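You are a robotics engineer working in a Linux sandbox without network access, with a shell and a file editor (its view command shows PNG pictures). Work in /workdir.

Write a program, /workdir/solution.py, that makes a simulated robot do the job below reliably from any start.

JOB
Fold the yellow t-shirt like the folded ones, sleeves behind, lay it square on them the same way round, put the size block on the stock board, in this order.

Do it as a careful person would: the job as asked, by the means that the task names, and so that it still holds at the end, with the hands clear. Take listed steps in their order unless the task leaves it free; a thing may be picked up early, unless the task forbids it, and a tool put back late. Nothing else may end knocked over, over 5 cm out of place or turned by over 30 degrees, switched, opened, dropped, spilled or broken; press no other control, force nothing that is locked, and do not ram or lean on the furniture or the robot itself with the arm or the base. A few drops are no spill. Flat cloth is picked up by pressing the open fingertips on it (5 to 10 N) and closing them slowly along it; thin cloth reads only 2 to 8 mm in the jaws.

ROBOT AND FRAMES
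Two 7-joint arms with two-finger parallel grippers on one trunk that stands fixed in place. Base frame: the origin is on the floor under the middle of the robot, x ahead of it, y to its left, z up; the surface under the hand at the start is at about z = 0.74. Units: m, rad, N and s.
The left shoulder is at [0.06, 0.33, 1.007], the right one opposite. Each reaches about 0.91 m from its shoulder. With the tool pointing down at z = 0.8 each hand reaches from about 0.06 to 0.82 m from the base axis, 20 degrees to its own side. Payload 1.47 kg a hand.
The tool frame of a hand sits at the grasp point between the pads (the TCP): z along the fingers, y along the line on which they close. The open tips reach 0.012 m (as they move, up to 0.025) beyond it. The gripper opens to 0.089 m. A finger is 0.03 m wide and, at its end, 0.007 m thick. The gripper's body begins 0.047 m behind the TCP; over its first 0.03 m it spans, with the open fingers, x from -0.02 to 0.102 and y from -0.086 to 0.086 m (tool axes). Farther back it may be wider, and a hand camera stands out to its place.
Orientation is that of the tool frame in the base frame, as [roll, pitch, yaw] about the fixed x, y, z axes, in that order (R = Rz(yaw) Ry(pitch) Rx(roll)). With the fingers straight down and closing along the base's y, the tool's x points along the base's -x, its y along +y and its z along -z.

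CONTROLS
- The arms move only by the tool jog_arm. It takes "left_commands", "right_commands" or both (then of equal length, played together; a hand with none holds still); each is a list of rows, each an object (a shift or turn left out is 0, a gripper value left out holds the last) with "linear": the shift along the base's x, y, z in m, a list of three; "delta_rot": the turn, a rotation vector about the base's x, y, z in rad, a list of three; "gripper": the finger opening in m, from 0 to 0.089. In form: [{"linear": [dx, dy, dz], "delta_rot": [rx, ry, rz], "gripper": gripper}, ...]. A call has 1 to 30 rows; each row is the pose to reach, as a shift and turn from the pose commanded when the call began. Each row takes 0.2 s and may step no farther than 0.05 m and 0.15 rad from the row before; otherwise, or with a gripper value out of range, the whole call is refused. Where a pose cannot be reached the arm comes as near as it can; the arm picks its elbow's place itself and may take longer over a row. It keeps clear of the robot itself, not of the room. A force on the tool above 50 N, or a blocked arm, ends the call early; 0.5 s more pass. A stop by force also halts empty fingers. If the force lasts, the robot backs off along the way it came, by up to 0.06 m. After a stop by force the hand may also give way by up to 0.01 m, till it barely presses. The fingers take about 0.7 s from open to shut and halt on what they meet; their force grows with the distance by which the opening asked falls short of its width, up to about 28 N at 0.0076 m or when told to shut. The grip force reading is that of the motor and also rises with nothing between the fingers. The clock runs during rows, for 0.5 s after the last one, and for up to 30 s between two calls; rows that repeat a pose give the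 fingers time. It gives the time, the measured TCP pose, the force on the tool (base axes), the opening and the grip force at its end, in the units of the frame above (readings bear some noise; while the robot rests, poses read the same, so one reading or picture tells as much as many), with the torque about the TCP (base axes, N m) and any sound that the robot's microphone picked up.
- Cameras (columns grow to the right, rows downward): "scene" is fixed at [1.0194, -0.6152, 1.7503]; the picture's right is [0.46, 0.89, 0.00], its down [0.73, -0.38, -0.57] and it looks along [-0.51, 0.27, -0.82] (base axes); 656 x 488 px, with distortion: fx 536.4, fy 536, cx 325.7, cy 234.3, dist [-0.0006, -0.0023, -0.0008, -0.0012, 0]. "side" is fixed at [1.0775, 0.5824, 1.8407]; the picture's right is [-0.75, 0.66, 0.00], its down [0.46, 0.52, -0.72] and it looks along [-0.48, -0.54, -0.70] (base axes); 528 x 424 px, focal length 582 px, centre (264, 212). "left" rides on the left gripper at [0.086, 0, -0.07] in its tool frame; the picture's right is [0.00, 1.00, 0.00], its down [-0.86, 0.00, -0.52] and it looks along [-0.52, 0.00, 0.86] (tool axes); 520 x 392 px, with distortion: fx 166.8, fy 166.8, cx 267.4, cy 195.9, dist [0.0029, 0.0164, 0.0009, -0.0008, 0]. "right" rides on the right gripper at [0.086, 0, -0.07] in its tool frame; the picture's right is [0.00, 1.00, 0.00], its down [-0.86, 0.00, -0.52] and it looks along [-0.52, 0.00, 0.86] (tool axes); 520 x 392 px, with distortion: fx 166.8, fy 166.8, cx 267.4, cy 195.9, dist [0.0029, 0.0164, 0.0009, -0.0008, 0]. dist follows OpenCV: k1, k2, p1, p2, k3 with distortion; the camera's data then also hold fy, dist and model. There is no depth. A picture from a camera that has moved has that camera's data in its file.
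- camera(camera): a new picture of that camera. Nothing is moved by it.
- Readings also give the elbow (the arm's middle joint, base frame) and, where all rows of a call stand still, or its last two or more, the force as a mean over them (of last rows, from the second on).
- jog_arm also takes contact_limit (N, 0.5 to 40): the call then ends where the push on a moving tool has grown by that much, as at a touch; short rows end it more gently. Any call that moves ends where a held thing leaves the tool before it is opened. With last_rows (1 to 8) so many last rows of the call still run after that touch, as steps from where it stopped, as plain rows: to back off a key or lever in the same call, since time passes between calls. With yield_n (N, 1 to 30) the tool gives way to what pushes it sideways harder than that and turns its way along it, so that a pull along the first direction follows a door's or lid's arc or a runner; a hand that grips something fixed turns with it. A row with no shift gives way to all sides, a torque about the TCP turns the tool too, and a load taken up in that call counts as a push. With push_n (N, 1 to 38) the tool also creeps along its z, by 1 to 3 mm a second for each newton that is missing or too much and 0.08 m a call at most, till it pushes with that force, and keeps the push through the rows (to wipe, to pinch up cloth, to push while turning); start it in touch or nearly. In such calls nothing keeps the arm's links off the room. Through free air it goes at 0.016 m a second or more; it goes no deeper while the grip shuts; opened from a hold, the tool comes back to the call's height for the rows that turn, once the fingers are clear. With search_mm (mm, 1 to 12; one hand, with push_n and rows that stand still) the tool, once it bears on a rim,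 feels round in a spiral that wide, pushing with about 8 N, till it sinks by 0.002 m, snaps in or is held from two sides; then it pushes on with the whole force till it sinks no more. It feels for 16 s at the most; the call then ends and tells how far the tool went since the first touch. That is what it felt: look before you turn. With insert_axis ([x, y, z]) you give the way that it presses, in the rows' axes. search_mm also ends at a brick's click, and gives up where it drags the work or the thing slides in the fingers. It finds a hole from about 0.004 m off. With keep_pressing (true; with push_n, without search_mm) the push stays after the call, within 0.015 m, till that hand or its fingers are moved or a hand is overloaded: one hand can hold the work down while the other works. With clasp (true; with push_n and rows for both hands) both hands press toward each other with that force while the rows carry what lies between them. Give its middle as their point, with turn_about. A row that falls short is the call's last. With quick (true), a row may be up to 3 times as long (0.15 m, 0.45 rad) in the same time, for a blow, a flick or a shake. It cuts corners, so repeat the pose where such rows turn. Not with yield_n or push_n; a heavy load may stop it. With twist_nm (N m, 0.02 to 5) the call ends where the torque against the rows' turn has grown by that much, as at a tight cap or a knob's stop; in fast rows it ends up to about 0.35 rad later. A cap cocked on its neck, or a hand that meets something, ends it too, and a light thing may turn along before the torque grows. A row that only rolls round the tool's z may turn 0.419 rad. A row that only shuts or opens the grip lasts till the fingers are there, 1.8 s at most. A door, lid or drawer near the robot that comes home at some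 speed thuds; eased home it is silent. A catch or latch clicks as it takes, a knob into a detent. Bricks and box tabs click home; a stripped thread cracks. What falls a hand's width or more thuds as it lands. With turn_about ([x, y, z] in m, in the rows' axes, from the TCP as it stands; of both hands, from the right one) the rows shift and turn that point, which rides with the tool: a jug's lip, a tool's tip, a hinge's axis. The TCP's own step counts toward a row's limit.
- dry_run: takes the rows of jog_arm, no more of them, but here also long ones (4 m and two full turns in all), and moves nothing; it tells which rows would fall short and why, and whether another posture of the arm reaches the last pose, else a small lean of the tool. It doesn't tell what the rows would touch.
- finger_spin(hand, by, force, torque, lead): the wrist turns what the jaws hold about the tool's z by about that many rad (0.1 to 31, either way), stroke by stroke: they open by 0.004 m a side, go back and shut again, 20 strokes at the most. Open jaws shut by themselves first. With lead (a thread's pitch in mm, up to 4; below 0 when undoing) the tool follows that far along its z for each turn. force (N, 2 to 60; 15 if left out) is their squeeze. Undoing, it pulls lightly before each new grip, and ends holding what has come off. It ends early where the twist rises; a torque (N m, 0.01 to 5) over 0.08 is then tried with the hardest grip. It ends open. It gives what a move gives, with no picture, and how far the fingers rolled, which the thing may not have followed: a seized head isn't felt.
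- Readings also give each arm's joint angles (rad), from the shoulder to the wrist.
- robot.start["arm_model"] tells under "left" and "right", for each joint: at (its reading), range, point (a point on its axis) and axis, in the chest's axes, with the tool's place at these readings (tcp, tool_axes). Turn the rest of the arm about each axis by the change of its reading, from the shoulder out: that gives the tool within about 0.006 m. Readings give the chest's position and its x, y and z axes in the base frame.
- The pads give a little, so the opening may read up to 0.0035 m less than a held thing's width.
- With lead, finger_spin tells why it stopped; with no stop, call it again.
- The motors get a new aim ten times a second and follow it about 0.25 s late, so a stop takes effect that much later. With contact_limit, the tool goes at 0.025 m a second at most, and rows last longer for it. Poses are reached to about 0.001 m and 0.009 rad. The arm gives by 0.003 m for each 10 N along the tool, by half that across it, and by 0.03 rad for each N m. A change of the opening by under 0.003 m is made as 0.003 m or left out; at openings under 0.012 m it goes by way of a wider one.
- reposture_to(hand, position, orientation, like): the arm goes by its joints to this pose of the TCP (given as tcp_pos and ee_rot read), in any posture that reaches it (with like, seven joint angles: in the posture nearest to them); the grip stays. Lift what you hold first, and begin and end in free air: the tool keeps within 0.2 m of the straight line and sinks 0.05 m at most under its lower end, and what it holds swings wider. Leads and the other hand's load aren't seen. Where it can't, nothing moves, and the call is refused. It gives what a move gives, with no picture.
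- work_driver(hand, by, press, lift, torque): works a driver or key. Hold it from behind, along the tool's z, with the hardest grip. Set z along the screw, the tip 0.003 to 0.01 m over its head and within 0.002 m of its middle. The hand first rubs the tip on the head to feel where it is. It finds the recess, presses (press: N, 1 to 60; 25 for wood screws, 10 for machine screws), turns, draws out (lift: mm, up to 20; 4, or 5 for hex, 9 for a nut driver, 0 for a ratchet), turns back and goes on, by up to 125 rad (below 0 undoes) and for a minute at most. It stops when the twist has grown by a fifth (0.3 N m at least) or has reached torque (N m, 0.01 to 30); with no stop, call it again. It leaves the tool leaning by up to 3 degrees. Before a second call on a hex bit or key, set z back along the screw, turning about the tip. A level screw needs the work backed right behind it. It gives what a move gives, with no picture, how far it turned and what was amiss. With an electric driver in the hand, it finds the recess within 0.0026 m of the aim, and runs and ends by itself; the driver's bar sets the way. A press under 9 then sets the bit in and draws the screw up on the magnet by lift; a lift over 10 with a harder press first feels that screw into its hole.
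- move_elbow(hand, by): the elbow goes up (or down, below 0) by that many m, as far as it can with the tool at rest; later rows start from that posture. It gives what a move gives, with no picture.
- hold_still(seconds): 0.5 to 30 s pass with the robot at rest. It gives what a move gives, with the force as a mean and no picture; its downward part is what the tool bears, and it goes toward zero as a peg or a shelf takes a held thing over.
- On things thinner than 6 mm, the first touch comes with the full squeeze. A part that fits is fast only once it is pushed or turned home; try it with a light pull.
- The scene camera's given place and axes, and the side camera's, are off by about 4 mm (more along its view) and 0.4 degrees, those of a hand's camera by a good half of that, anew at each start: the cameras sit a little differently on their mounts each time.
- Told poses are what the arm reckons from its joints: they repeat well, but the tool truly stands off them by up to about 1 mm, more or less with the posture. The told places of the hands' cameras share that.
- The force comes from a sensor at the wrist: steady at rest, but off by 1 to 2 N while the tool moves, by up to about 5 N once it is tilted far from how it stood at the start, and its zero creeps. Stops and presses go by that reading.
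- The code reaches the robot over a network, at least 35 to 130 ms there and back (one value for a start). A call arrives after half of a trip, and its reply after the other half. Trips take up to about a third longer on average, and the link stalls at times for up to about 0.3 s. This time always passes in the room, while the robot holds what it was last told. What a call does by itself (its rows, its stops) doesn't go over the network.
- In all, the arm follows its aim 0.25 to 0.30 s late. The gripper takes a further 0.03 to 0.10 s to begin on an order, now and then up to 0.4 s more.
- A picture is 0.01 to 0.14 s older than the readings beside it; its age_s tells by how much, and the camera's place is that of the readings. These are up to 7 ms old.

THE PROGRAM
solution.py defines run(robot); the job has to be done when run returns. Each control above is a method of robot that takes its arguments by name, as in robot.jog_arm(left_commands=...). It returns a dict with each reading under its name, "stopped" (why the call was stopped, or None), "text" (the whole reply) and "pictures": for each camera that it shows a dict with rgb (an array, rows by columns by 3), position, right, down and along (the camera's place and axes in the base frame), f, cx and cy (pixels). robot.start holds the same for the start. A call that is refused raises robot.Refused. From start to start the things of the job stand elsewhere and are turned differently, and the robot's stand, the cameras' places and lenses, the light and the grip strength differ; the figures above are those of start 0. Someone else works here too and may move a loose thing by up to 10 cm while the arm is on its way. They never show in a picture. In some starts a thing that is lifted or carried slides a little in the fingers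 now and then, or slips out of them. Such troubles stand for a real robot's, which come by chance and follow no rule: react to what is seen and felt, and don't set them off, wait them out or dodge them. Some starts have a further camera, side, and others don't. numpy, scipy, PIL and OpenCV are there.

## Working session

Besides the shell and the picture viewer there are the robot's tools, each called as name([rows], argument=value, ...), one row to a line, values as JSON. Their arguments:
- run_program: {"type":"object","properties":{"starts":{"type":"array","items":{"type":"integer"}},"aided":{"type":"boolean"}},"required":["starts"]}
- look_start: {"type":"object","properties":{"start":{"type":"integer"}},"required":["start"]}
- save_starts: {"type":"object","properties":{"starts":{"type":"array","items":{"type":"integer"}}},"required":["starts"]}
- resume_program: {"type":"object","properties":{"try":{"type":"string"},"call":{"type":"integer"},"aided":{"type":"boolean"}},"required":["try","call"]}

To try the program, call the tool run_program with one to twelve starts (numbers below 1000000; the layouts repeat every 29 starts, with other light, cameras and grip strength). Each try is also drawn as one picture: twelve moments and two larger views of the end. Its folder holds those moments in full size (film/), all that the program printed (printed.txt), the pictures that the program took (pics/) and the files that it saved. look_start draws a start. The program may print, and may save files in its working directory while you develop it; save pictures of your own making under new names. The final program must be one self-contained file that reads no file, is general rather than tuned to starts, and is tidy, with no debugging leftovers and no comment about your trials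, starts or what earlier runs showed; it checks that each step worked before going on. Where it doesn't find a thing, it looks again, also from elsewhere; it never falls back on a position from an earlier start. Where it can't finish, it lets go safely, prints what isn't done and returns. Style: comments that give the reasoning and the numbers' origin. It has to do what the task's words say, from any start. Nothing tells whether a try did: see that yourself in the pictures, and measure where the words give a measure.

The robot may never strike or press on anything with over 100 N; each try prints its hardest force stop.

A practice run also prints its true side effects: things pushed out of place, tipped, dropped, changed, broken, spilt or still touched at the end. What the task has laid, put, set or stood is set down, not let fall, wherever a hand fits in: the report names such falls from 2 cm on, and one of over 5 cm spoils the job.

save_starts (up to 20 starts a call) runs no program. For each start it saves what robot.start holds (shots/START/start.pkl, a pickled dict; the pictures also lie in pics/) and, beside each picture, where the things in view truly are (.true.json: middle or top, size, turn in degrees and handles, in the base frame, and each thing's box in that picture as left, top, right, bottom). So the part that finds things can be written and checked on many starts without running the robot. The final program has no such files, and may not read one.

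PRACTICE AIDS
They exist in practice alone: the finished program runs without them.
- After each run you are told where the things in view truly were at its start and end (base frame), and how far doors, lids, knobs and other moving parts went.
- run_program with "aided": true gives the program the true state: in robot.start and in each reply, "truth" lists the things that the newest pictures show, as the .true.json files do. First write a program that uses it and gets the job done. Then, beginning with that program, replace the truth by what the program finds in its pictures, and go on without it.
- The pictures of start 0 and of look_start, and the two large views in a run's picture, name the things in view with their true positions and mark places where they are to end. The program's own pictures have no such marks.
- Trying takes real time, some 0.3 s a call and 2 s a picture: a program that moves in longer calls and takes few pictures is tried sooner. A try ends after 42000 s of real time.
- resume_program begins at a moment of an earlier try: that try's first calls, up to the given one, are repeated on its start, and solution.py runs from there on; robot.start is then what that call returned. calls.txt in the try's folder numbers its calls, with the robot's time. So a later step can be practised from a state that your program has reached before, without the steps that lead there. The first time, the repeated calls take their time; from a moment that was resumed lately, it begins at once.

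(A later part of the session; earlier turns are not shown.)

```bash
cd /workdir; cat dev/core.py
```

```text
from collections import namedtuple

import cv2
import numpy as np
from scipy.spatial import cKDTree
from scipy.spatial.transform import Rotation

HANDS = ("left", "right")
UP = np.array([0.0, 0.0, 1.0])
TABLE = 0.74
PILE = 0.047
BLOCK = 0.022
REACH = (0.17, 0.640)
NEAREST = 0.24


class GiveUp(Exception):
    """A step cannot be finished."""


# ---------------------------------------------------------------- geometry

def unit(v):
    v = np.asarray(v, float)
    return v / np.linalg.norm(v)


def heading(deg):
    return np.array([np.cos(np.radians(deg)), np.sin(np.radians(deg)), 0.0])


def angle_of(v):
    return float(np.degrees(np.arctan2(v[1], v[0])))


def wrap(deg):
    return (deg + 180.0) % 360.0 - 180.0


def turn(axis, deg):
    return Rotation.from_rotvec(np.asarray(axis, float) * np.radians(deg)).as_matrix()


def leaning(toward, deg):
    """The turn that makes fingers that hang down point by deg toward a level direction."""
    return turn(np.cross(-UP, toward), deg)


def upright(yaw):
    """Fingers down. At yaw 0 or 180 they close along y, at 90 or 270 along x."""
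    return turn(UP, yaw) @ np.diag([-1.0, 1.0, -1.0])


def yaw_of(rot):
    """Yaw of the tool once its lean is taken out, within the wrist's range."""
    swing = Rotation.align_vectors([-UP], [rot[:, 2]])[0].as_matrix()
    return (angle_of(-(swing @ rot)[:, 0]) + 20.0) % 360.0 - 20.0


def tip_length(opening):
    """How far the fingertips stand beyond the TCP; the linkage swings them out as it shuts."""
    return np.interp(opening, [0, 0.03, 0.05, 0.07, 0.089], [0.025, 0.0245, 0.0225, 0.018, 0.012])


class Frame:
    """A level frame on the table: u along a thing, v to the left of it, heights from the table."""

    def __init__(self, origin, angle):
        self.origin = np.array([origin[0], origin[1], TABLE])
        self.angle = float(angle)
        self.u, self.v = heading(angle), heading(angle + 90.0)

    def at(self, u, v, height=0.0):
        return self.origin + u * self.u + v * self.v + height * UP

    def local(self, points):
        d = np.asarray(points)[..., :2] - self.origin[:2]
        return np.stack([d @ self.u[:2], d @ self.v[:2]], -1)

    def toward(self, other, share):
        return Frame(self.origin + share * (other.origin - self.origin),
                     self.angle + share * wrap(other.angle - self.angle))


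# ------------------------------------------------------------------ vision

def project(cam, points):
    d = np.asarray(points, float) - cam["position"]
    depth = np.maximum(d @ cam["along"], 1e-3)
    x, y = np.clip(d @ cam["right"] / depth, -3, 3), np.clip(d @ cam["down"] / depth, -3, 3)
    k1, k2, p1, p2, k3 = cam.get("dist", np.zeros(5))
    r2 = x * x + y * y
    gain = 1 + r2 * (k1 + r2 * (k2 + r2 * k3))
    xd = x * gain + 2 * p1 * x * y + p2 * (r2 + 2 * x * x)
    yd = y * gain + p1 * (r2 + 2 * y * y) + 2 * p2 * x * y
    return np.stack([cam["cx"] + cam["f"] * xd, cam["cy"] + cam.get("fy", cam["f"]) * yd], -1)


# points fill a patch, outline runs round it, edge is the part of that which nothing hides.
Patch = namedtuple("Patch", "points outline edge area in_view")


class TopView:
    """A picture laid out on a level plane, as seen from above, and sorted by colour."""

    def __init__(self, cam, height, centre, half, step=0.0015):
        self.step = step
        axes = [np.arange(c - h, c + h, step) for c, h in zip(centre[:2], np.broadcast_to(half, 2))]
        self.xy = np.stack(np.meshgrid(*axes, indexing="ij"), -1)
        plane = np.dstack([self.xy, np.full(self.xy.shape[:2], TABLE + height)])
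        px = project(cam, plane).astype(np.float32)
        rows, cols = cam["rgb"].shape[:2]
        self.seen = ((px >= 1) & (px <= (cols - 2, rows - 2))).all(2)
        smooth = cv2.GaussianBlur(cam["rgb"].astype(np.float32), (0, 0), 0.7) + 1
        rgb = cv2.remap(smooth, px[..., 0], px[..., 1], cv2.INTER_LINEAR, borderMode=cv2.BORDER_REPLICATE)
        self.rgb = rgb
        plain = self.seen & (rgb.min(2) > 0.68 * rgb.max(2)) & (rgb.min(2) > 40)
        grey = np.median(rgb[plain], 0) if plain.sum() > 200 else np.array([100.0, 102.0, 92.0])
        r, g, b = np.moveaxis(rgb / grey, 2, 0)
        yellowish = self.seen & (g > 0.55 * r)
        core = self.tidy(yellowish & (b < 0.44 * g))
        self.table = self.seen & (b > 0.75 * r) & (g > 0.4) & (g < 1.55)
        halfway = np.where(self.grown(self.table, 9), 0.57, 0.5)
        self.cloth = core | (self.grown(core, 5) & yellowish & (b < halfway * g))
        self.wood = self.tidy(yellowish & (b < 0.7 * r) & (g > 0.5) & ~self.cloth)
        self.red = self.tidy(self.seen & (g < 0.48 * r) & (b < 0.48 * r) & (r > 0.35))

    @staticmethod
    def grown(mask, size):
        return cv2.dilate(mask.astype(np.uint8), np.ones((size, size))) > 0

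    @staticmethod
    def tidy(mask):
        return cv2.morphologyEx(mask.astype(np.uint8), cv2.MORPH_OPEN, np.ones((3, 3))) > 0

    def patches(self, mask, least_area, gap=5):
        """Each connected patch of a mask, its holes filled; the largest first."""
        shut = cv2.morphologyEx(mask.astype(np.uint8), cv2.MORPH_CLOSE, np.ones((gap, gap)))
        contours = cv2.findContours(shut, cv2.RETR_EXTERNAL, cv2.CHAIN_APPROX_NONE)[0]
        in_view = cv2.erode(self.seen.astype(np.uint8), np.ones((5, 5)), borderValue=0) > 0
        beside = self.grown(self.table, 9)
        found = []
        for contour in sorted(contours, key=cv2.contourArea, reverse=True):
            area = cv2.contourArea(contour) * self.step ** 2
            if area > least_area:
                inside = cv2.drawContours(np.zeros_like(shut), [contour], 0, 1, -1) > 0
                rim = contour[:, 0, 1], contour[:, 0, 0]
                found.append(Patch(self.xy[inside], self.xy[rim], self.xy[rim][(in_view & beside)[rim]],
                                   area, in_view[rim].all()))
        return found

    def near_edge(self, before, y):
        """x of the table's edge: the first long line across the robot's front, short of x = before."""
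        xs, cols = self.xy[2:-2, 0, 0], abs(self.xy[0, :, 1] - y) < 0.4
        jump = np.median(np.abs(np.log(self.rgb[4:, cols] / self.rgb[:-4, cols])).sum(2), 1)
        lines = xs[(jump > 0.5) & (xs < before + 0.02) & (jump >= np.roll(jump, 1))]
        return lines.max() if len(lines) else before

    def cloth_at(self, place, least_area=0.01):
        """The patch of cloth nearest to a place, or None."""
        return min(self.patches(self.cloth, least_area), default=None,
                   key=lambda p: np.linalg.norm(p.points - place[:2], axis=1).min())


def match(outline, edge, frame, turning=True):
    """Lays an outline (u, v) on edge points seen, starting from frame; gives the frame and the gaps left."""
    tree = cKDTree(outline)
    along = np.roll(outline, -3, 0) - np.roll(outline, 3, 0)
    normals = along[:, ::-1] * (1, -1) / (np.linalg.norm(along, axis=1, keepdims=True) + 1e-9)
    for scale in np.geomspace(0.05, 0.004, 20):
        points = frame.local(edge)
        gaps, nearest = tree.query(points)
        normal, weight = normals[nearest], 1 / (1 + (gaps / scale) ** 2)
        rows = np.c_[normal, turning * (points[:, 0] * normal[:, 1] - points[:, 1] * normal[:, 0])]
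        misses = ((points - outline[nearest]) * normal).sum(1)
        du, dv, spin = np.linalg.lstsq(rows * weight[:, None], misses * weight, rcond=1e-3)[0]
        frame = Frame(frame.at(du, dv), frame.angle + np.degrees(spin))
    return frame, gaps


def farthest(points, direction):
    """The corner of a patch in a direction: the mean of its outermost 1.5 mm."""
    reach = points @ unit(direction[:2])
    return np.r_[points[reach > reach.max() - 0.0015].mean(0), TABLE]


def sides(frame, points, lo, hi):
    """Rows of (u, right edge, left edge) for twelve slices across a patch."""
    u, v = frame.local(points).T
    cuts = np.linspace(lo, hi, 13)
    slices = [((a + b) / 2, v[(u >= a) & (u < b)]) for a, b in zip(cuts, cuts[1:])]
    return np.array([(mid, s.min(), s.max()) for mid, s in slices if len(s)])


def square_up(points, angle, span=(0.1, 0.85)):
    """The frame in the middle of a patch whose two long sides run about along angle."""
    frame = Frame(points.mean(0), angle)
    for _ in range(3):
        u = frame.local(points)[:, 0]
        edges = sides(frame, points, *(u.min() + np.ptp(u) * np.array(span)))
        slope, offset = np.polyfit(edges[:, 0], edges[:, 1:].mean(1), 1)
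        frame = Frame(frame.at((u.min() + u.max()) / 2, offset), frame.angle + np.degrees(np.arctan(slope)))
    return frame, np.ptp(frame.local(points)[:, 0]), edges[:, 2] - edges[:, 1]


def open_shirt(points):
    """The frame of a shirt that lies open, u toward the collar, and its length."""
    centre = points.mean(0)
    sample = points[::7] - centre
    cells = np.zeros((200, 200), bool)
    cells[tuple(((points - centre) / 0.005 + 100).astype(int).clip(0, 199).T)] = True

    def mirrored(angle):
        across = heading(angle + 90)[:2]
        image = sample - 2 * np.outer(sample @ across, across)
        return cells[tuple((image / 0.005 + 100).astype(int).clip(0, 199).T)].mean()

    angle = max(np.arange(0.0, 180.0, 2.0), key=mirrored)
    u, v = Frame(centre, angle).local(points).T
    if u[abs(v) > 0.85 * abs(v).max()].mean() < 0:
        angle += 180
    return square_up(points, angle, (0.05, 0.48))[:2]


# ------------------------------------------------------------------ motion

class Arms:
    """Moves the hands. A pose is (fingertip point, rotation, opening or None)."""

    def __init__(self, robot):
        self.robot, self.reply = robot, robot.start
        chest = np.array(robot.start["chest position"])
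        self.shoulder = {h: chest + robot.start["arm_model"][h]["point"][0] for h in HANDS}
        self.opening = {h: self.width(h) for h in HANDS}

    def tcp(self, hand):
        return np.array(self.reply[hand + "_tcp_pos"])

    def rot(self, hand):
        return Rotation.from_euler("xyz", self.reply[hand + "_ee_rot"]).as_matrix()

    def width(self, hand):
        return self.reply[hand + "_width"]

    def tip(self, hand):
        return self.tcp(hand) + self.rot(hand)[:, 2] * tip_length(self.opening[hand])

    def picture(self, camera):
        return self.robot.camera(camera=camera)["pictures"][camera]

    def stretch(self, hand, tip, rot):
        """How far the wrist has to be from the shoulder."""
        d = tip - 0.272 * rot[:, 2] - self.shoulder[hand]
        along = d @ rot[:, 2]
        return np.hypot(along, np.linalg.norm(d - along * rot[:, 2]) - 0.076)

    def reaches(self, hand, tip, rot):
        return REACH[0] <= self.stretch(hand, tip, rot) <= REACH[1]

    def outward(self, hand, place):
        return heading(angle_of(place - self.shoulder[hand]))

    def within_reach(self, hand, tip, rot):
        """rot, leant from or to the shoulder just as far as the arm needs to reach the tip."""
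        toward = self.outward(hand, tip) * np.sign(self.stretch(hand, tip, rot) - REACH[0])
        for deg in range(75):
            leant = leaning(toward, deg) @ rot
            if self.reaches(hand, tip, leant):
                break
        return leant

    def level_tips(self, hand, tip, yaw):
        """Fingers down, leant for reach about the closing line rather than along it."""
        for cost in range(0, 80, 2):
            for along in range(0, cost // 4 + 1, 2):
                for sx, sy in ((1, 1), (1, -1), (-1, 1), (-1, -1)):
                    rot = upright(yaw) @ turn((0, 1, 0), sy * min(cost - 4 * along, 36)) @ turn((1, 0, 0), sx * along)
                    if self.reaches(hand, tip, rot):
                        return rot
        return self.within_reach(hand, tip, upright(yaw))

    def clearance(self, tips):
        """How far, seen from above, each fingertip point is from the other arm; the lesser."""
        gaps = []
        for hand, other in (HANDS, HANDS[::-1]):
            arm, point = (tips[other] - self.shoulder[other])[:2], (tips[hand] - self.shoulder[other])[:2]
            gaps.append(np.linalg.norm(point - arm * np.clip(point @ arm / (arm @ arm), 0, 1)))
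        return min(gaps)

    def play(self, paths, **options):
        """Runs one pose a row. Gives False if the call was stopped early."""
        for first in range(0, len(next(iter(paths.values()))), 30):
            commands = {}
            ends = {}  #DEV
            for hand, path in paths.items():
                place, rot0 = self.tcp(hand), self.rot(hand)
                rows = commands[hand + "_commands"] = []
                for tip, rot, opening in path[first:first + 30]:
                    if opening is not None:
                        self.opening[hand] = opening
                    tcp = tip - rot[:, 2] * tip_length(self.opening[hand])
                    rows.append({"linear": (tcp - place).tolist(),
                                 "delta_rot": Rotation.from_matrix(rot @ rot0.T).as_rotvec().tolist(),
                                 "gripper": float(np.clip(self.opening[hand], 0.0, 0.089))})
                ends[hand] = tcp  #DEV
            self.reply = self.robot.jog_arm(**commands, **options)
            for hand, end in ends.items():  #DEV
                if np.linalg.norm(self.tcp(hand) - end) > 0.011 and not self.reply["stopped"]: LOG("ASTRAY", hand, end, self.tcp(hand), [l[:200] for l in self.reply["text"].split("\n") if "reach" in l or "short" in l].__repr__())  #DEV
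            if self.reply["stopped"]:
                LOG("STOP", self.reply["stopped"])  #DEV
                return False
        return True

    def move(self, ways, step=0.045, swing=0.14, **options):
        """Goes through each hand's waypoints together, in rows of at most step (m) and swing (rad)."""
        paths = {h: [] for h in ways}
        last = {h: (self.tip(h), self.rot(h), self.opening[h]) for h in ways}
        for poses in zip(*ways.values()):
            legs, count = {}, 1
            for hand, (tip, rot, opening) in zip(ways, poses):
                tip0, rot0, opening0 = last[hand]
                rot = self.within_reach(hand, tip, rot0 if rot is None else rot)
                opening = opening0 if opening is None else opening
                spin = Rotation.from_matrix(rot @ rot0.T).as_rotvec()
                travel = np.linalg.norm(tip - tip0) + 0.025 * np.linalg.norm(spin) + abs(tip_length(opening) - tip_length(opening0))
                count = max(count, int(np.ceil(travel / step)), int(np.ceil(np.linalg.norm(spin) / swing)))
                legs[hand] = (tip0, tip - tip0, rot0, spin, opening0, opening - opening0)
                last[hand] = (np.asarray(tip, float), rot, opening)
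            for hand, (tip0, shift, rot0, spin, opening0, wider) in legs.items():
                paths[hand] += [(tip0 + s * shift, Rotation.from_rotvec(s * spin).as_matrix() @ rot0, opening0 + s * wider)
                                for s in np.arange(1, count + 1) / count]
        return self.play(paths, **options)

    def fly(self, goals, height=0.10):
        """Takes empty hands through free air, turning the wrists the way that their range allows."""
        for _ in range(3):
            ways = {}
            for hand, (tip, rot, opening) in goals.items():
                tip0, rot0 = self.tip(hand), self.rot(hand)
                level = max(TABLE + height, min(tip0[2], tip[2]))
                start, end = np.r_[tip0[:2], max(tip0[2], level)], np.r_[tip[:2], max(tip[2], level)]
                yaw0, yaw1 = yaw_of(rot0), yaw_of(rot)
                ways[hand] = [(start, rot0, None)]
                ways[hand] += [(start + s * (end - start), upright(yaw0 + s * (yaw1 - yaw0)), None) for s in (1 / 3, 2 / 3)]
                ways[hand] += [(end, rot, opening), (tip, rot, opening)]
            self.move(ways, step=0.08, swing=0.36, quick=True)
            if all(np.linalg.norm(self.tip(h) - goal[0]) < 0.015 for h, goal in goals.items()):
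                return
            self.move({h: [(self.tip(h) + (0, side * 0.07, 0.02), None, None)] for h, side in zip(HANDS, (1, -1))})
        raise GiveUp("a hand does not get to its place")
```

```bash
cd /workdir; cat dev/steps.py; cat dev/devtail.py dev/which.py dev/build.sh
```

```text
# --------------------------------------------------------------------- job

# A pinch: the inner finger stands depth inside the cloth's edge, the outer one just beyond it.
Grip = namedtuple("Grip", "edge outward depth yaw lean", defaults=(0.0,))


class Job:
    def __init__(self, robot):
        self.arms = Arms(robot)
        self.offset = np.zeros(3)

    # ---- looking

    def scene(self, height):
        cam = self.arms.picture("scene")
        return TopView({**cam, "position": cam["position"] + self.offset}, height, (0.62, -0.25), (0.42, 0.72), 0.002)

    def draw_back(self):
        arms, goals = self.arms, {}
        middle = np.mean([arms.tip(h)[1] for h in HANDS])
        for hand, side in zip(HANDS, (1, -1)):
            tip = arms.tip(hand)
            if tip[0] > 0.40 or tip[2] < TABLE + 0.15:
                place = np.array([0.36, middle + side * max(side * (tip[1] - middle), 0.15), TABLE + 0.18])
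                goals[hand] = (place, upright(yaw_of(arms.rot(hand))), None)
        if goals:
            arms.fly(goals)

    def stand_aside(self, hand):
        shoulder = self.arms.shoulder[hand]
        self.arms.fly({hand: (np.array([0.33, shoulder[1] * 1.1, TABLE + 0.22]), upright(180), None)}, 0.14)

    def cloth_at(self, place, height):
        self.draw_back()
        patch = self.scene(height).cloth_at(place)
        if patch is None:
            raise GiveUp("the shirt is not to be seen")
        return patch

    def from_above(self, hand, place, distance):
        """A picture by the hand's camera, from that far straight above a place."""
        arms = self.arms
        outward = arms.outward(hand, place)
        rot = leaning(outward, 13) @ upright(180 + angle_of(outward))
        arms.fly({hand: (place + distance * UP - rot @ (0.086, 0, -0.082), rot, 0.089)}, 0.14)
        return arms.picture(hand)

    def survey(self):
        view = self.scene(0.003)
        shirt, pile = view.patches(view.cloth, 0.01)[:2]
        frame, self.length = open_shirt(shirt.points)
        self.outline = frame.local(shirt.outline)
        mirrored = np.c_[self.outline[:, 0], abs(self.outline[:, 1])]
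        self.sleeve = farthest(mirrored, (0.15, 1))[:2]
        self.hem = farthest(mirrored, (-1, 1))[:2]
        self.edge = view.near_edge(shirt.points[:, 0].min(), frame.origin[1])
        self.lane = frame.origin[1]
        self.find_pile(np.r_[self.scene(PILE).cloth_at(pile.points.mean(0)).points.mean(0), TABLE])
        LOG("survey", frame, self.length, self.sleeve, self.hem, self.edge)  #DEV
        return frame

    def find_pile(self, place):
        patch = TopView(self.from_above("right", place, 0.34), PILE - 0.011, place, 0.25, 0.001).cloth_at(place)
        self.pile, self.pile_length, widths = square_up(patch.points, 0.0, (0.1, 0.75))
        self.pile_width = np.median(widths)
        LOG("pile", self.pile, self.pile_length, self.pile_width)  #DEV

    def find_open(self, guess):
        self.patch = self.cloth_at(guess.origin, 0.003)
        frame, gaps = match(self.outline, self.patch.edge, guess)
        LOG("open", guess, frame, np.percentile(gaps, [50, 90, 100]))  #DEV
        return frame

    def find_far_half(self, guess, patch):
        self.patch = patch
        frame, gaps = match(self.outline, patch.edge[guess.local(patch.edge)[:, 1] > 0.0], guess)
        LOG("far half", guess, frame, np.percentile(gaps, [50, 90, 100]))  #DEV
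        return frame

    def find_folded(self, guess, height):
        patch = self.cloth_at(guess.origin, height)
        frame, length, widths = square_up(patch.points, guess.angle)
        LOG("folded", guess, frame, length, widths)  #DEV
        return frame, length, widths, patch

    # ---- handling cloth

    def lift_off(self, hands, height=0.05):
        self.arms.move({h: [(self.arms.tip(h) + height * UP, None, None)] for h in hands}, step=0.03)

    def slide(self, now, goal, spots, opening, thick):
        arms = self.arms
        travel = max(np.linalg.norm(goal.at(*s) - now.at(*s)) for s in spots.values())
        count = int(max(travel / 0.018, abs(wrap(goal.angle - now.angle)) / 5.5)) + 1
        frames = [now.toward(goal, share) for share in np.linspace(0, 1, count + 1)]
        middle, paths = now.toward(goal, 0.5), {}
        for hand, spot in spots.items():
            outward = arms.outward(hand, middle.at(*spot))
            for lean in range(36):
                rot = leaning(outward, lean) @ upright(180 + angle_of(outward))
                low = thick + 0.015 * np.sin(np.radians(lean))
                paths[hand] = [(f.at(*spot, low), turn(UP, f.angle - middle.angle) @ rot, opening) for f in frames]
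                if all(arms.reaches(hand, tip, rot) for tip, rot, _ in paths[hand]):
                    break
        arms.fly({h: (p[0][0] + 0.04 * UP, *p[0][1:]) for h, p in paths.items()})
        arms.move({h: [(p[0][0] + 0.001 * UP, *p[0][1:])] for h, p in paths.items()}, step=0.025)
        arms.play({h: [p[0]] * 3 + p[1:] for h, p in paths.items()}, push_n=4)
        self.lift_off(spots, 0.03)

    def pinch_pose(self, hand, grip):
        """The open fingers, both level on the table."""
        opening = grip.depth + 0.008
        tip = grip.edge + grip.outward * (opening / 2 - grip.depth)
        rot = self.arms.level_tips(hand, tip, grip.yaw + (angle_of(grip.outward) - grip.yaw) % 180 - 90)
        rot = rot @ turn((0, 1, 0), -grip.lean)
        return tip + 0.015 * abs(rot[2, 0]) * UP, rot, opening

    def hover(self, grips):
        poses = {h: self.pinch_pose(h, grip) for h, grip in grips.items()}
        self.arms.fly({h: (tip + 0.06 * UP, rot, opening) for h, (tip, rot, opening) in poses.items()})

    def pinch(self, grips, push=6):
        arms = self.arms
        for _ in range(4):
            poses = {h: self.pinch_pose(h, grip) for h, grip in grips.items()}
            arms.move({h: [(tip + z * UP, rot, opening) for z in (0.02, 0.005)] for h, (tip, rot, opening) in poses.items()}, step=0.03)
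            count = int(max(g.depth for g in grips.values()) / 0.008) + 2
            paths = {}
            for hand, (tip, rot, opening) in poses.items():
                gaps = [opening] * 2 + list(np.linspace(opening, 0, count + 1))
                paths[hand] = [(tip + 0.003 * UP - grips[hand].outward * (opening - max(gap, 0.004)) / 2, rot, gap) for gap in gaps]
            arms.play(paths, push_n=push)
            STATE("pinched")  #DEV
            grips = {h: g._replace(depth=g.depth + 0.006) for h, g in grips.items() if arms.width(h) < 0.0008}
            if not grips:
                return
            self.lift_off(grips, 0.02)
        raise GiveUp("the fingers get no hold of the cloth")

    def fold_over(self, ends, rise, tilt):
        arms, ways = self.arms, {}
        count = int(max(np.linalg.norm(end - arms.tip(h)) for h, end in ends.items()) / 0.024) + 1
        for hand, end in ends.items():
            start, rot = arms.tip(hand), arms.rot(hand)
            final = leaning(heading(angle_of(start - end)), tilt) @ upright(yaw_of(rot)) if tilt else rot
            spin = Rotation.from_matrix(arms.within_reach(hand, end, final) @ rot.T).as_rotvec()
            ways[hand] = []
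            for t in np.arange(1, count + 1) / count:
                tip = start + (end - start) * (t + np.sin(np.pi * t / 2) ** 2) / 2
                tip[2] += rise * np.linalg.norm(end - start) / 2 * np.sin(np.pi * t)
                ways[hand].append((tip, Rotation.from_rotvec(t * spin).as_matrix() @ rot, None))
        arms.move(ways)
        STATE("folded over")  #DEV

    def let_go(self, hands, onward, wipe=0.0):
        ways = {}
        for hand in hands:
            tip = self.arms.tip(hand)
            ways[hand] = [(tip + 0.002 * UP, None, 0.02), (tip + 0.004 * UP, None, 0.02)]
            if wipe:
                ways[hand] += [(tip + wipe * onward + 0.004 * UP, None, None)]
            ways[hand] += [(tip + (wipe + 0.01) * onward + h * UP, None, None) for h in (0.03, 0.07)]
        self.arms.move(ways, step=0.04)

    # ---- the shirt

    def turn_sideways(self, frame):
        goal = Frame((self.edge + self.sleeve[1] + 0.03, self.lane - 0.035), 270)
        for _ in range(4):
            spin = wrap(goal.angle - frame.angle)
            if abs(spin) < 6 and np.linalg.norm(goal.origin - frame.origin) < 0.02:
                break
            stage = Frame(goal.origin, frame.angle + spin / np.ceil(max(abs(spin), 1) / 53))
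            middle = frame.toward(stage, 0.5)
            left = 127 if spin > 0 else np.clip(wrap(middle.angle + 90) + 75, 97, 127)
            for apart in range(0, 50, 5):
                spots = {}
                for hand, bearing in (("left", left - apart / 4), ("right", -75 - apart)):
                    ray = heading(bearing - middle.angle)[:2]
                    spots[hand] = ray / max(1 / 0.155, abs(ray[1]) / (self.hem[1] - 0.035))
                if all(self.arms.clearance({h: f.at(*spots[h]) for h in HANDS}) > 0.19 for f in (frame, stage)):
                    break
            LOG("stroke", left, apart)  #DEV
            self.slide(frame, stage, spots, 0.05, 0.004)
            frame = self.find_open(stage)
        return frame

    def fold_side(self, frame, side, creases):
        """side -1 is the near one. creases tell for each hand how far from the middle the fold is to be."""
        arms = self.arms
        spots = {"left": (self.hem[0] + 0.017, side * self.hem[1]), "right": (self.sleeve[0] - 0.006, side * self.sleeve[1])}
        depths = {"left": V["hem_in"], "right": V["tip_in"]}
        grips = {h: Grip(frame.at(*spots[h]), side * frame.v, depths[h], 90) for h in HANDS}
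        self.hover(grips)
        shifts = []
        for hand, grip in grips.items():
            patch = TopView(arms.picture(hand), 0.003, grip.edge, 0.09, 0.001).cloth_at(grip.edge, 0.002)
            if patch is not None and len(patch.edge) > 50:
                close, gaps = match(self.outline, patch.edge, frame, turning=False)
                about = abs(self.patch.edge - grip.edge[:2]).max(1) < 0.09
                shifts.append(close.origin - match(self.outline, self.patch.edge[about], frame, turning=False)[0].origin)
                grips[hand] = grip._replace(edge=close.at(*spots[hand]))
                LOG("hover", hand, (close.origin - frame.origin)[:2] * 1000, shifts[-1][:2] * 1000, len(gaps), np.percentile(gaps, [50, 90]))  #DEV
        shift = np.mean(shifts, 0) if shifts else np.zeros(3)
        self.offset += shift
        self.edge += shift[0]
        frame = Frame(frame.origin + shift, frame.angle)
        self.pinch(grips)
        held = {h: np.array(spots[h]) + frame.local(arms.tip(h)) - frame.local(grips[h].edge) for h in HANDS}
        if side < 0:
            drag = frame.origin[0] - max(NEAREST + abs(held["right"][1]) + 0.01, self.edge + creases["right"] + 0.02)
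            shift = -drag * heading(0)
            arms.move({h: [(arms.tip(h) + share * shift + 0.025 * UP, None, None) for share in (0.15, 1)] for h in HANDS}, step=0.03)
            guess = Frame(frame.origin + shift, frame.angle)
            frame = self.find_far_half(guess, self.scene(0.003).cloth_at(guess.origin))
        self.fold_over({h: frame.at(u, 2 * side * creases[h] - v, 0.015) for h, (u, v) in held.items()}, 0.8, 25)
        SNAP("scene")  #DEV
        self.let_go(HANDS, -side * frame.v, V["side_wipe"])
        return frame

    def fold_sides(self, frame):
        half = self.pile_width / 2
        wanted, creases = np.array([half - 0.002, half + 0.003]), np.array([half - 0.005, half + 0.007])
        frame = self.fold_side(frame, -1, dict(zip(HANDS, creases)))
        patch = self.cloth_at(frame.origin, 0.004)
        frame = self.find_far_half(frame, patch)
        near = -sides(frame, patch.points, -0.45 * self.length, 0.35 * self.length)[:, 1]
        LOG("near crease", creases, near)  #DEV
        creases -= 0.5 * np.clip([near[:4].mean(), near[-4:].mean()] - wanted, -0.02, 0.02)
        frame = self.fold_side(frame, 1, dict(zip(HANDS, creases)))
        return self.find_folded(frame, 0.006)[0]

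    def turn_strip(self, frame):
        x = self.edge + 0.03 + self.length / 2
        spots = {"left": (-0.05, -0.06), "right": (0.164, 0.06)}
        for goal in (Frame((x - 0.05, self.lane - 0.03), 225), Frame((x, self.lane + 0.10), 180)):
            self.slide(frame, goal, spots, 0.03, 0.007)
            frame, length, widths, patch = self.find_folded(goal, 0.006)
        return frame, length, widths, patch

    def fold_half(self, frame, length, widths, patch):
        arms = self.arms
        across = max(np.median(widths[-4:]) / 2 - 0.019, 0.068)
        u, v = frame.local(patch.points).T
        grips = {h: Grip(frame.at(u[abs(v - at) < 0.004].max(), at), frame.u, V["sh_in"], yaw, 8)
                 for h, at, yaw in (("left", -across, 270), ("right", across, 90))}
        self.hover(grips)
        SNAP("left", "right")  #DEV
        self.pinch(grips)
        held = {h: frame.local(arms.tip(h)) for h in HANDS}
        drag = min(frame.origin[0] - self.edge - 0.04, arms.tip("left")[0] - NEAREST)
        arms.move({h: [(arms.tip(h) + share * drag * frame.u + 0.04 * UP, None, None) for share in (0.2, 1)] for h in HANDS}, step=0.03)
        STATE("dragged")  #DEV
        points = self.scene(0.005).cloth_at(frame.origin).points
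        u, v = frame.local(points).T
        hem = u[abs(v) < 0.05].min()
        middle = sides(frame, points, hem + 0.01, hem + 0.1)[:, 1:].mean()
        LOG("hem", hem, drag - length / 2, middle, held)  #DEV
        ends = {h: frame.at(hem - 0.022 + length / 2 - u, middle + v + np.sign(v) * V["spread"], 0.024) for h, (u, v) in held.items()}
        self.fold_over(ends, 0.7, 0)
        SNAP("scene")  #DEV
        self.let_go(HANDS, -frame.u, 0.025)
        return self.find_folded(Frame(frame.at(hem + 0.1, 0), frame.angle - 180), 0.012)

    def lay_on_pile(self, bundle):
        arms = self.arms
        self.stand_aside("left")
        self.find_pile(self.pile.origin)
        patch = TopView(self.from_above("right", bundle.origin, 0.3), 0.012, bundle.origin, 0.22, 0.001).cloth_at(bundle.origin)
        bundle, length, widths = square_up(patch.points, bundle.angle)
        LOG("BUNDLE", bundle, length, widths)  #DEV
        pile, width = self.pile, np.median(widths)
        grips = {"right": Grip(bundle.at(0, -width / 2, 0.006), -bundle.v, V["carry_in"], 180)}
        self.hover(grips)
        self.pinch(grips, 8)
        (u, v), low = bundle.local(arms.tip("right")), arms.tip("right")[2] - TABLE + PILE + 0.005
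        rot = upright(yaw_of(arms.rot("right")) + pile.angle - bundle.angle)

        def over(rise):
            return pile.at(u, v + 0.9 * max(rise - 0.005, 0), low + rise)

        high = V["hang"]
        start = bundle.at(u, v - 0.01, 0.04)
        before = over(high) + 0.09 * pile.v
        arms.move({"right": [(start, None, None), ((start + before) / 2 + 0.02 * UP, rot, None), (before, rot, None), (over(high), rot, None)]}, step=0.028)
        SNAP("scene", "side")  #DEV
        arms.move({"right": [(over(0.06), rot, None)]}, step=0.02)
        SNAP("scene", "side")  #DEV
        arms.move({"right": [(over(0.005), rot, None), (over(0), rot, None)]}, step=0.02)
        STATE("laid")  #DEV
        tip = arms.tip("right")
        out = -pile.v * V["open_out"]
        arms.move({"right": [(tip + 0.002 * UP + 0.6 * out, None, 0.025), (tip + 0.004 * UP + out, None, 0.04), (tip + 0.004 * UP + out, None, 0.04),
                             (tip - 0.015 * pile.v + 0.03 * UP, None, None), (tip - 0.015 * pile.v + 0.08 * UP, None, None)]})
        patch = TopView(self.from_above("right", pile.origin, 0.36), PILE + 0.012, pile.origin, 0.25, 0.001).cloth_at(pile.origin)
        top, length, widths = square_up(patch.points, pile.angle)
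        LOG("ON PILE", pile.local(top.origin), top.angle - pile.angle, length, widths)  #DEV

    # ---- the block

    def find_block(self):
        self.draw_back()
        view = self.scene(0.012)
        for y in (None, 0.25, -0.1):
            if y is not None:
                place = np.array([0.55, y, TABLE])
                view = TopView(self.from_above("left", place, 0.42), 0.012, place, 0.35, 0.002)
            found = [p for p in view.patches(view.red, 0.0007) if p.area < 0.005 and p.points[:, 0].mean() > self.edge]
            if found:
                return np.r_[found[0].points.mean(0), TABLE]
        raise GiveUp("the size block is not to be seen")

    def block_grip(self, hand, cam, place):
        """From a close picture: the block's middle, the tool's rotation, its lean and the width to grip. Or None."""
        view = TopView(cam, BLOCK - 0.003, place, 0.15, 0.001)
        found = view.patches(view.red, 0.0007, 9)
        if not found:
            return None
        centre, size, angle = cv2.minAreaRect(found[0].points.astype(np.float32) * 1000)
        centre = np.r_[np.array(centre) / 1000, TABLE]
        rim = TopView(cam, 0.05, centre, 0.12, 0.002)
        walls = np.vstack([p.points for p in rim.patches(rim.wood, 0.001)] + [np.zeros((1, 2))])
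        outward, choices = angle_of(self.arms.outward(hand, centre)), []
        for width, closing in zip(np.array(size) / 1000, (angle, angle + 90)):
            stalk = outward + (closing - outward) % 180 - 90
            ahead, beside = Frame(centre, stalk).local(walls).T
            room = np.maximum(abs(ahead) - 0.035, abs(beside) - width / 2 - 0.055).min()
            for lean in range(20, 42, 2):
                rot = leaning(heading(stalk), lean) @ upright(180 + stalk)
                if self.arms.reaches(hand, centre + 0.03 * UP, rot):
                    choices.append((min(room, 0.01) - 0.1 * width, rot, lean, width))
                    break
        LOG("block", centre, size, angle, [(c[0], c[2]) for c in choices])  #DEV
        return (centre, *max(choices, key=lambda c: c[0])[1:]) if choices else None

    def move_block(self, hand, place, goal):
        """Sets the block down at the goal frame. Tells whether the fingers kept it all the way."""
        arms = self.arms
        grip = self.block_grip(hand, self.from_above(hand, place, 0.24), place)
        if grip is None:
            return False
        centre, rot, lean, width = grip
        low = 0.004 + 0.015 * np.sin(np.radians(lean))
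        arms.fly({hand: (centre + 0.07 * UP, rot, width + 0.02)})
        view = TopView(arms.picture(hand), BLOCK / 2, centre, 0.04, 0.001)
        if not view.red.any() or np.linalg.norm(view.xy[view.red].mean(0) - centre[:2]) > 0.012:
            return False
        arms.move({hand: [(centre + 0.035 * UP, rot, None)]})
        if not arms.move({hand: [(centre + low * UP, rot, None)]}, step=0.01, contact_limit=6):
            return False
        arms.move({hand: [(centre + low * UP, rot, 0.0)] * 2}, step=1)
        STATE("block gripped")  #DEV
        if abs(arms.width(hand) - width) > 0.009:
            arms.move({hand: [(arms.tip(hand), None, width + 0.02)] * 2}, step=1)
            return False
        arms.opening[hand] = arms.width(hand) - 0.008
        low = arms.tip(hand)[2] - TABLE
        final = leaning(goal.u, lean) @ upright(180 + goal.angle)
        kept = arms.move({hand: [(centre + (low + 0.014) * UP, rot, None), (centre + (low + 0.014) * UP - 0.04 * arms.outward(hand, centre), rot, None),
                                 (goal.at(0, 0.2, low + 0.016), final, None), (goal.at(0, 0, low + 0.018), final, None)]})
        if kept:
            arms.move({hand: [(goal.at(0, 0, low - 0.002), final, None)]}, step=0.004, contact_limit=4)
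        STATE("block set")  #DEV
        tip = arms.tip(hand)
        arms.move({hand: [(tip, None, width + 0.016)] * 3 + [(tip + 0.06 * UP - 0.01 * goal.u, None, None)]})
        return kept

    def free_spot(self):
        """The frame on the board that is farthest from its edges and from the shirts."""
        place = self.pile.at(-self.pile_length / 2, 0)
        view = TopView(self.from_above("right", place, 0.34), 0.005, place, 0.2, 0.002)
        room = cv2.distanceTransform(view.wood.astype(np.uint8), cv2.DIST_L2, 5) * view.step
        room -= 0.1 * abs(self.pile.local(view.xy)[..., 1])
        spot = Frame(view.xy.reshape(-1, 2)[room.argmax()], self.pile.angle)
        LOG("spot", spot, room.max(), self.pile.local(spot.origin))  #DEV
        return spot

    def put_block(self):
        spot = self.free_spot()
        for _ in range(6):
            place = self.find_block()
            if np.linalg.norm(place - spot.origin) < 0.02:
                return
            if np.linalg.norm((place - self.arms.shoulder["right"])[:2]) < 0.77:
                self.move_block("right", place, spot)
            else:
                self.move_block("left", place, Frame((place[0] - 0.03, -0.05), 0))
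                self.stand_aside("left")
        raise GiveUp("the size block does not get to the board")


import time, traceback
V = {}
_T0 = time.time()
_J = {}
def _fmt(x):
    if isinstance(x, Frame): return "F(%.3f,%.3f,%.1f)" % (*x.origin[:2], x.angle)
    if isinstance(x, dict): return str({k: _fmt(v) for k, v in x.items()})
    if isinstance(x, (np.ndarray, tuple, list)) and len(x) and not isinstance(x[0], str): return str(np.round(np.array(x, float), 3).tolist()).replace(" ", "")
    if isinstance(x, (float, np.floating)): return "%.3f" % x
    return str(x)
def LOG(*a):
    with open("log.txt", "a") as f: f.write("[%d %.0fs] " % (_J["r"].n, _J["r"].clock) + " ".join(_fmt(x) for x in a) + "\n")
def STATE(tag):
    A = _J["job"].arms
    LOG(tag, *["%s %s F%s w%.4f" % (h[0], _fmt(A.tip(h)), np.round(A.reply[h + "_wrist_force"]).astype(int).tolist(), A.width(h)) for h in HANDS])
def SNAP(*cams):
    for c in cams:
        if c in _J["r"].start["pictures"]: _J["job"].arms.picture(c)
class Counted:
    def __init__(s, r): s.r, s.n, s.clock, s.start, s.Refused = r, 0, 0, r.start, r.Refused
    def __getattr__(s, k):
        def call(**kw):
            out = getattr(s.r, k)(**kw); s.n += 1; s.clock = out.get("clock", s.clock); return out
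        return call

ORDER = [13, 3, 7, 19, 11, 18, 26, 10, 2, 5, 20, 21]
def run(robot):
    i = which(robot); k = ORDER.index(i) if i in ORDER else 0
    V.update(hem_in=(0.027, 0.034)[k % 2], tip_in=(0.025, 0.032)[k // 2 % 2], side_wipe=(0.0, 0.02)[k // 6], sh_in=(0.03, 0.037)[k // 4 % 2], spread=(0.0, 0.005)[k // 3 % 2],
             hang=(0.17, 0.13, 0.10)[k % 3], carry_in=(0.032, 0.042)[k // 3 % 2], open_out=(0.0, 0.018)[k % 2])
    _J["r"] = robot = Counted(robot); _J["job"] = job = Job(robot); LOG(i, " ".join("%s=%g" % x for x in V.items()))
    try:
        frame = job.fold_sides(job.turn_sideways(job.survey()))
        bundle = job.fold_half(*job.turn_strip(frame))
        job.lay_on_pile(bundle[0])
        job.put_block(); job.draw_back(); SNAP("side")
    except Exception:
        LOG(traceback.format_exc())
    LOG("end real", time.time() - _T0)
IDX= {(0.497, 0.145): 0, (0.554, 0.147): 1, (0.533, 0.214): 2, (0.517, 0.131): 3, (0.49, 0.128): 4, (0.545, 0.134): 5, (0.561, 0.154): 6, (0.482, 0.118): 7, (0.521, 0.153): 8, (0.525, 0.109): 9, (0.441, 0.012): 10, (0.513, 0.14): 11, (0.526, 0.132): 12, (0.512, 0.136): 13, (0.489, 0.122): 14, (0.433, 0.05): 15, (0.522, 0.151): 16, (0.503, 0.111): 17, (0.479, 0.115): 18, (0.49, 0.164): 19, (0.479, 0.069): 20, (0.565, 0.21): 21, (0.513, 0.104): 22, (0.487, 0.132): 23, (0.503, 0.124): 24, (0.528, 0.252): 25, (0.509, 0.042): 26, (0.544, 0.118): 27, (0.479, 0.158): 28}
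def which(robot): return IDX[tuple([t for t in robot.start['truth'] if t['name']=='size block'][0]['centre'][:2])]
#!/bin/sh
cd /workdir; cat dev/core.py dev/steps.py dev/which.py dev/devtail.py > solution.py
```

```bash
cd /workdir; sh dev/build.sh; python3 -c "import solution"
```

```text
(no output)
```

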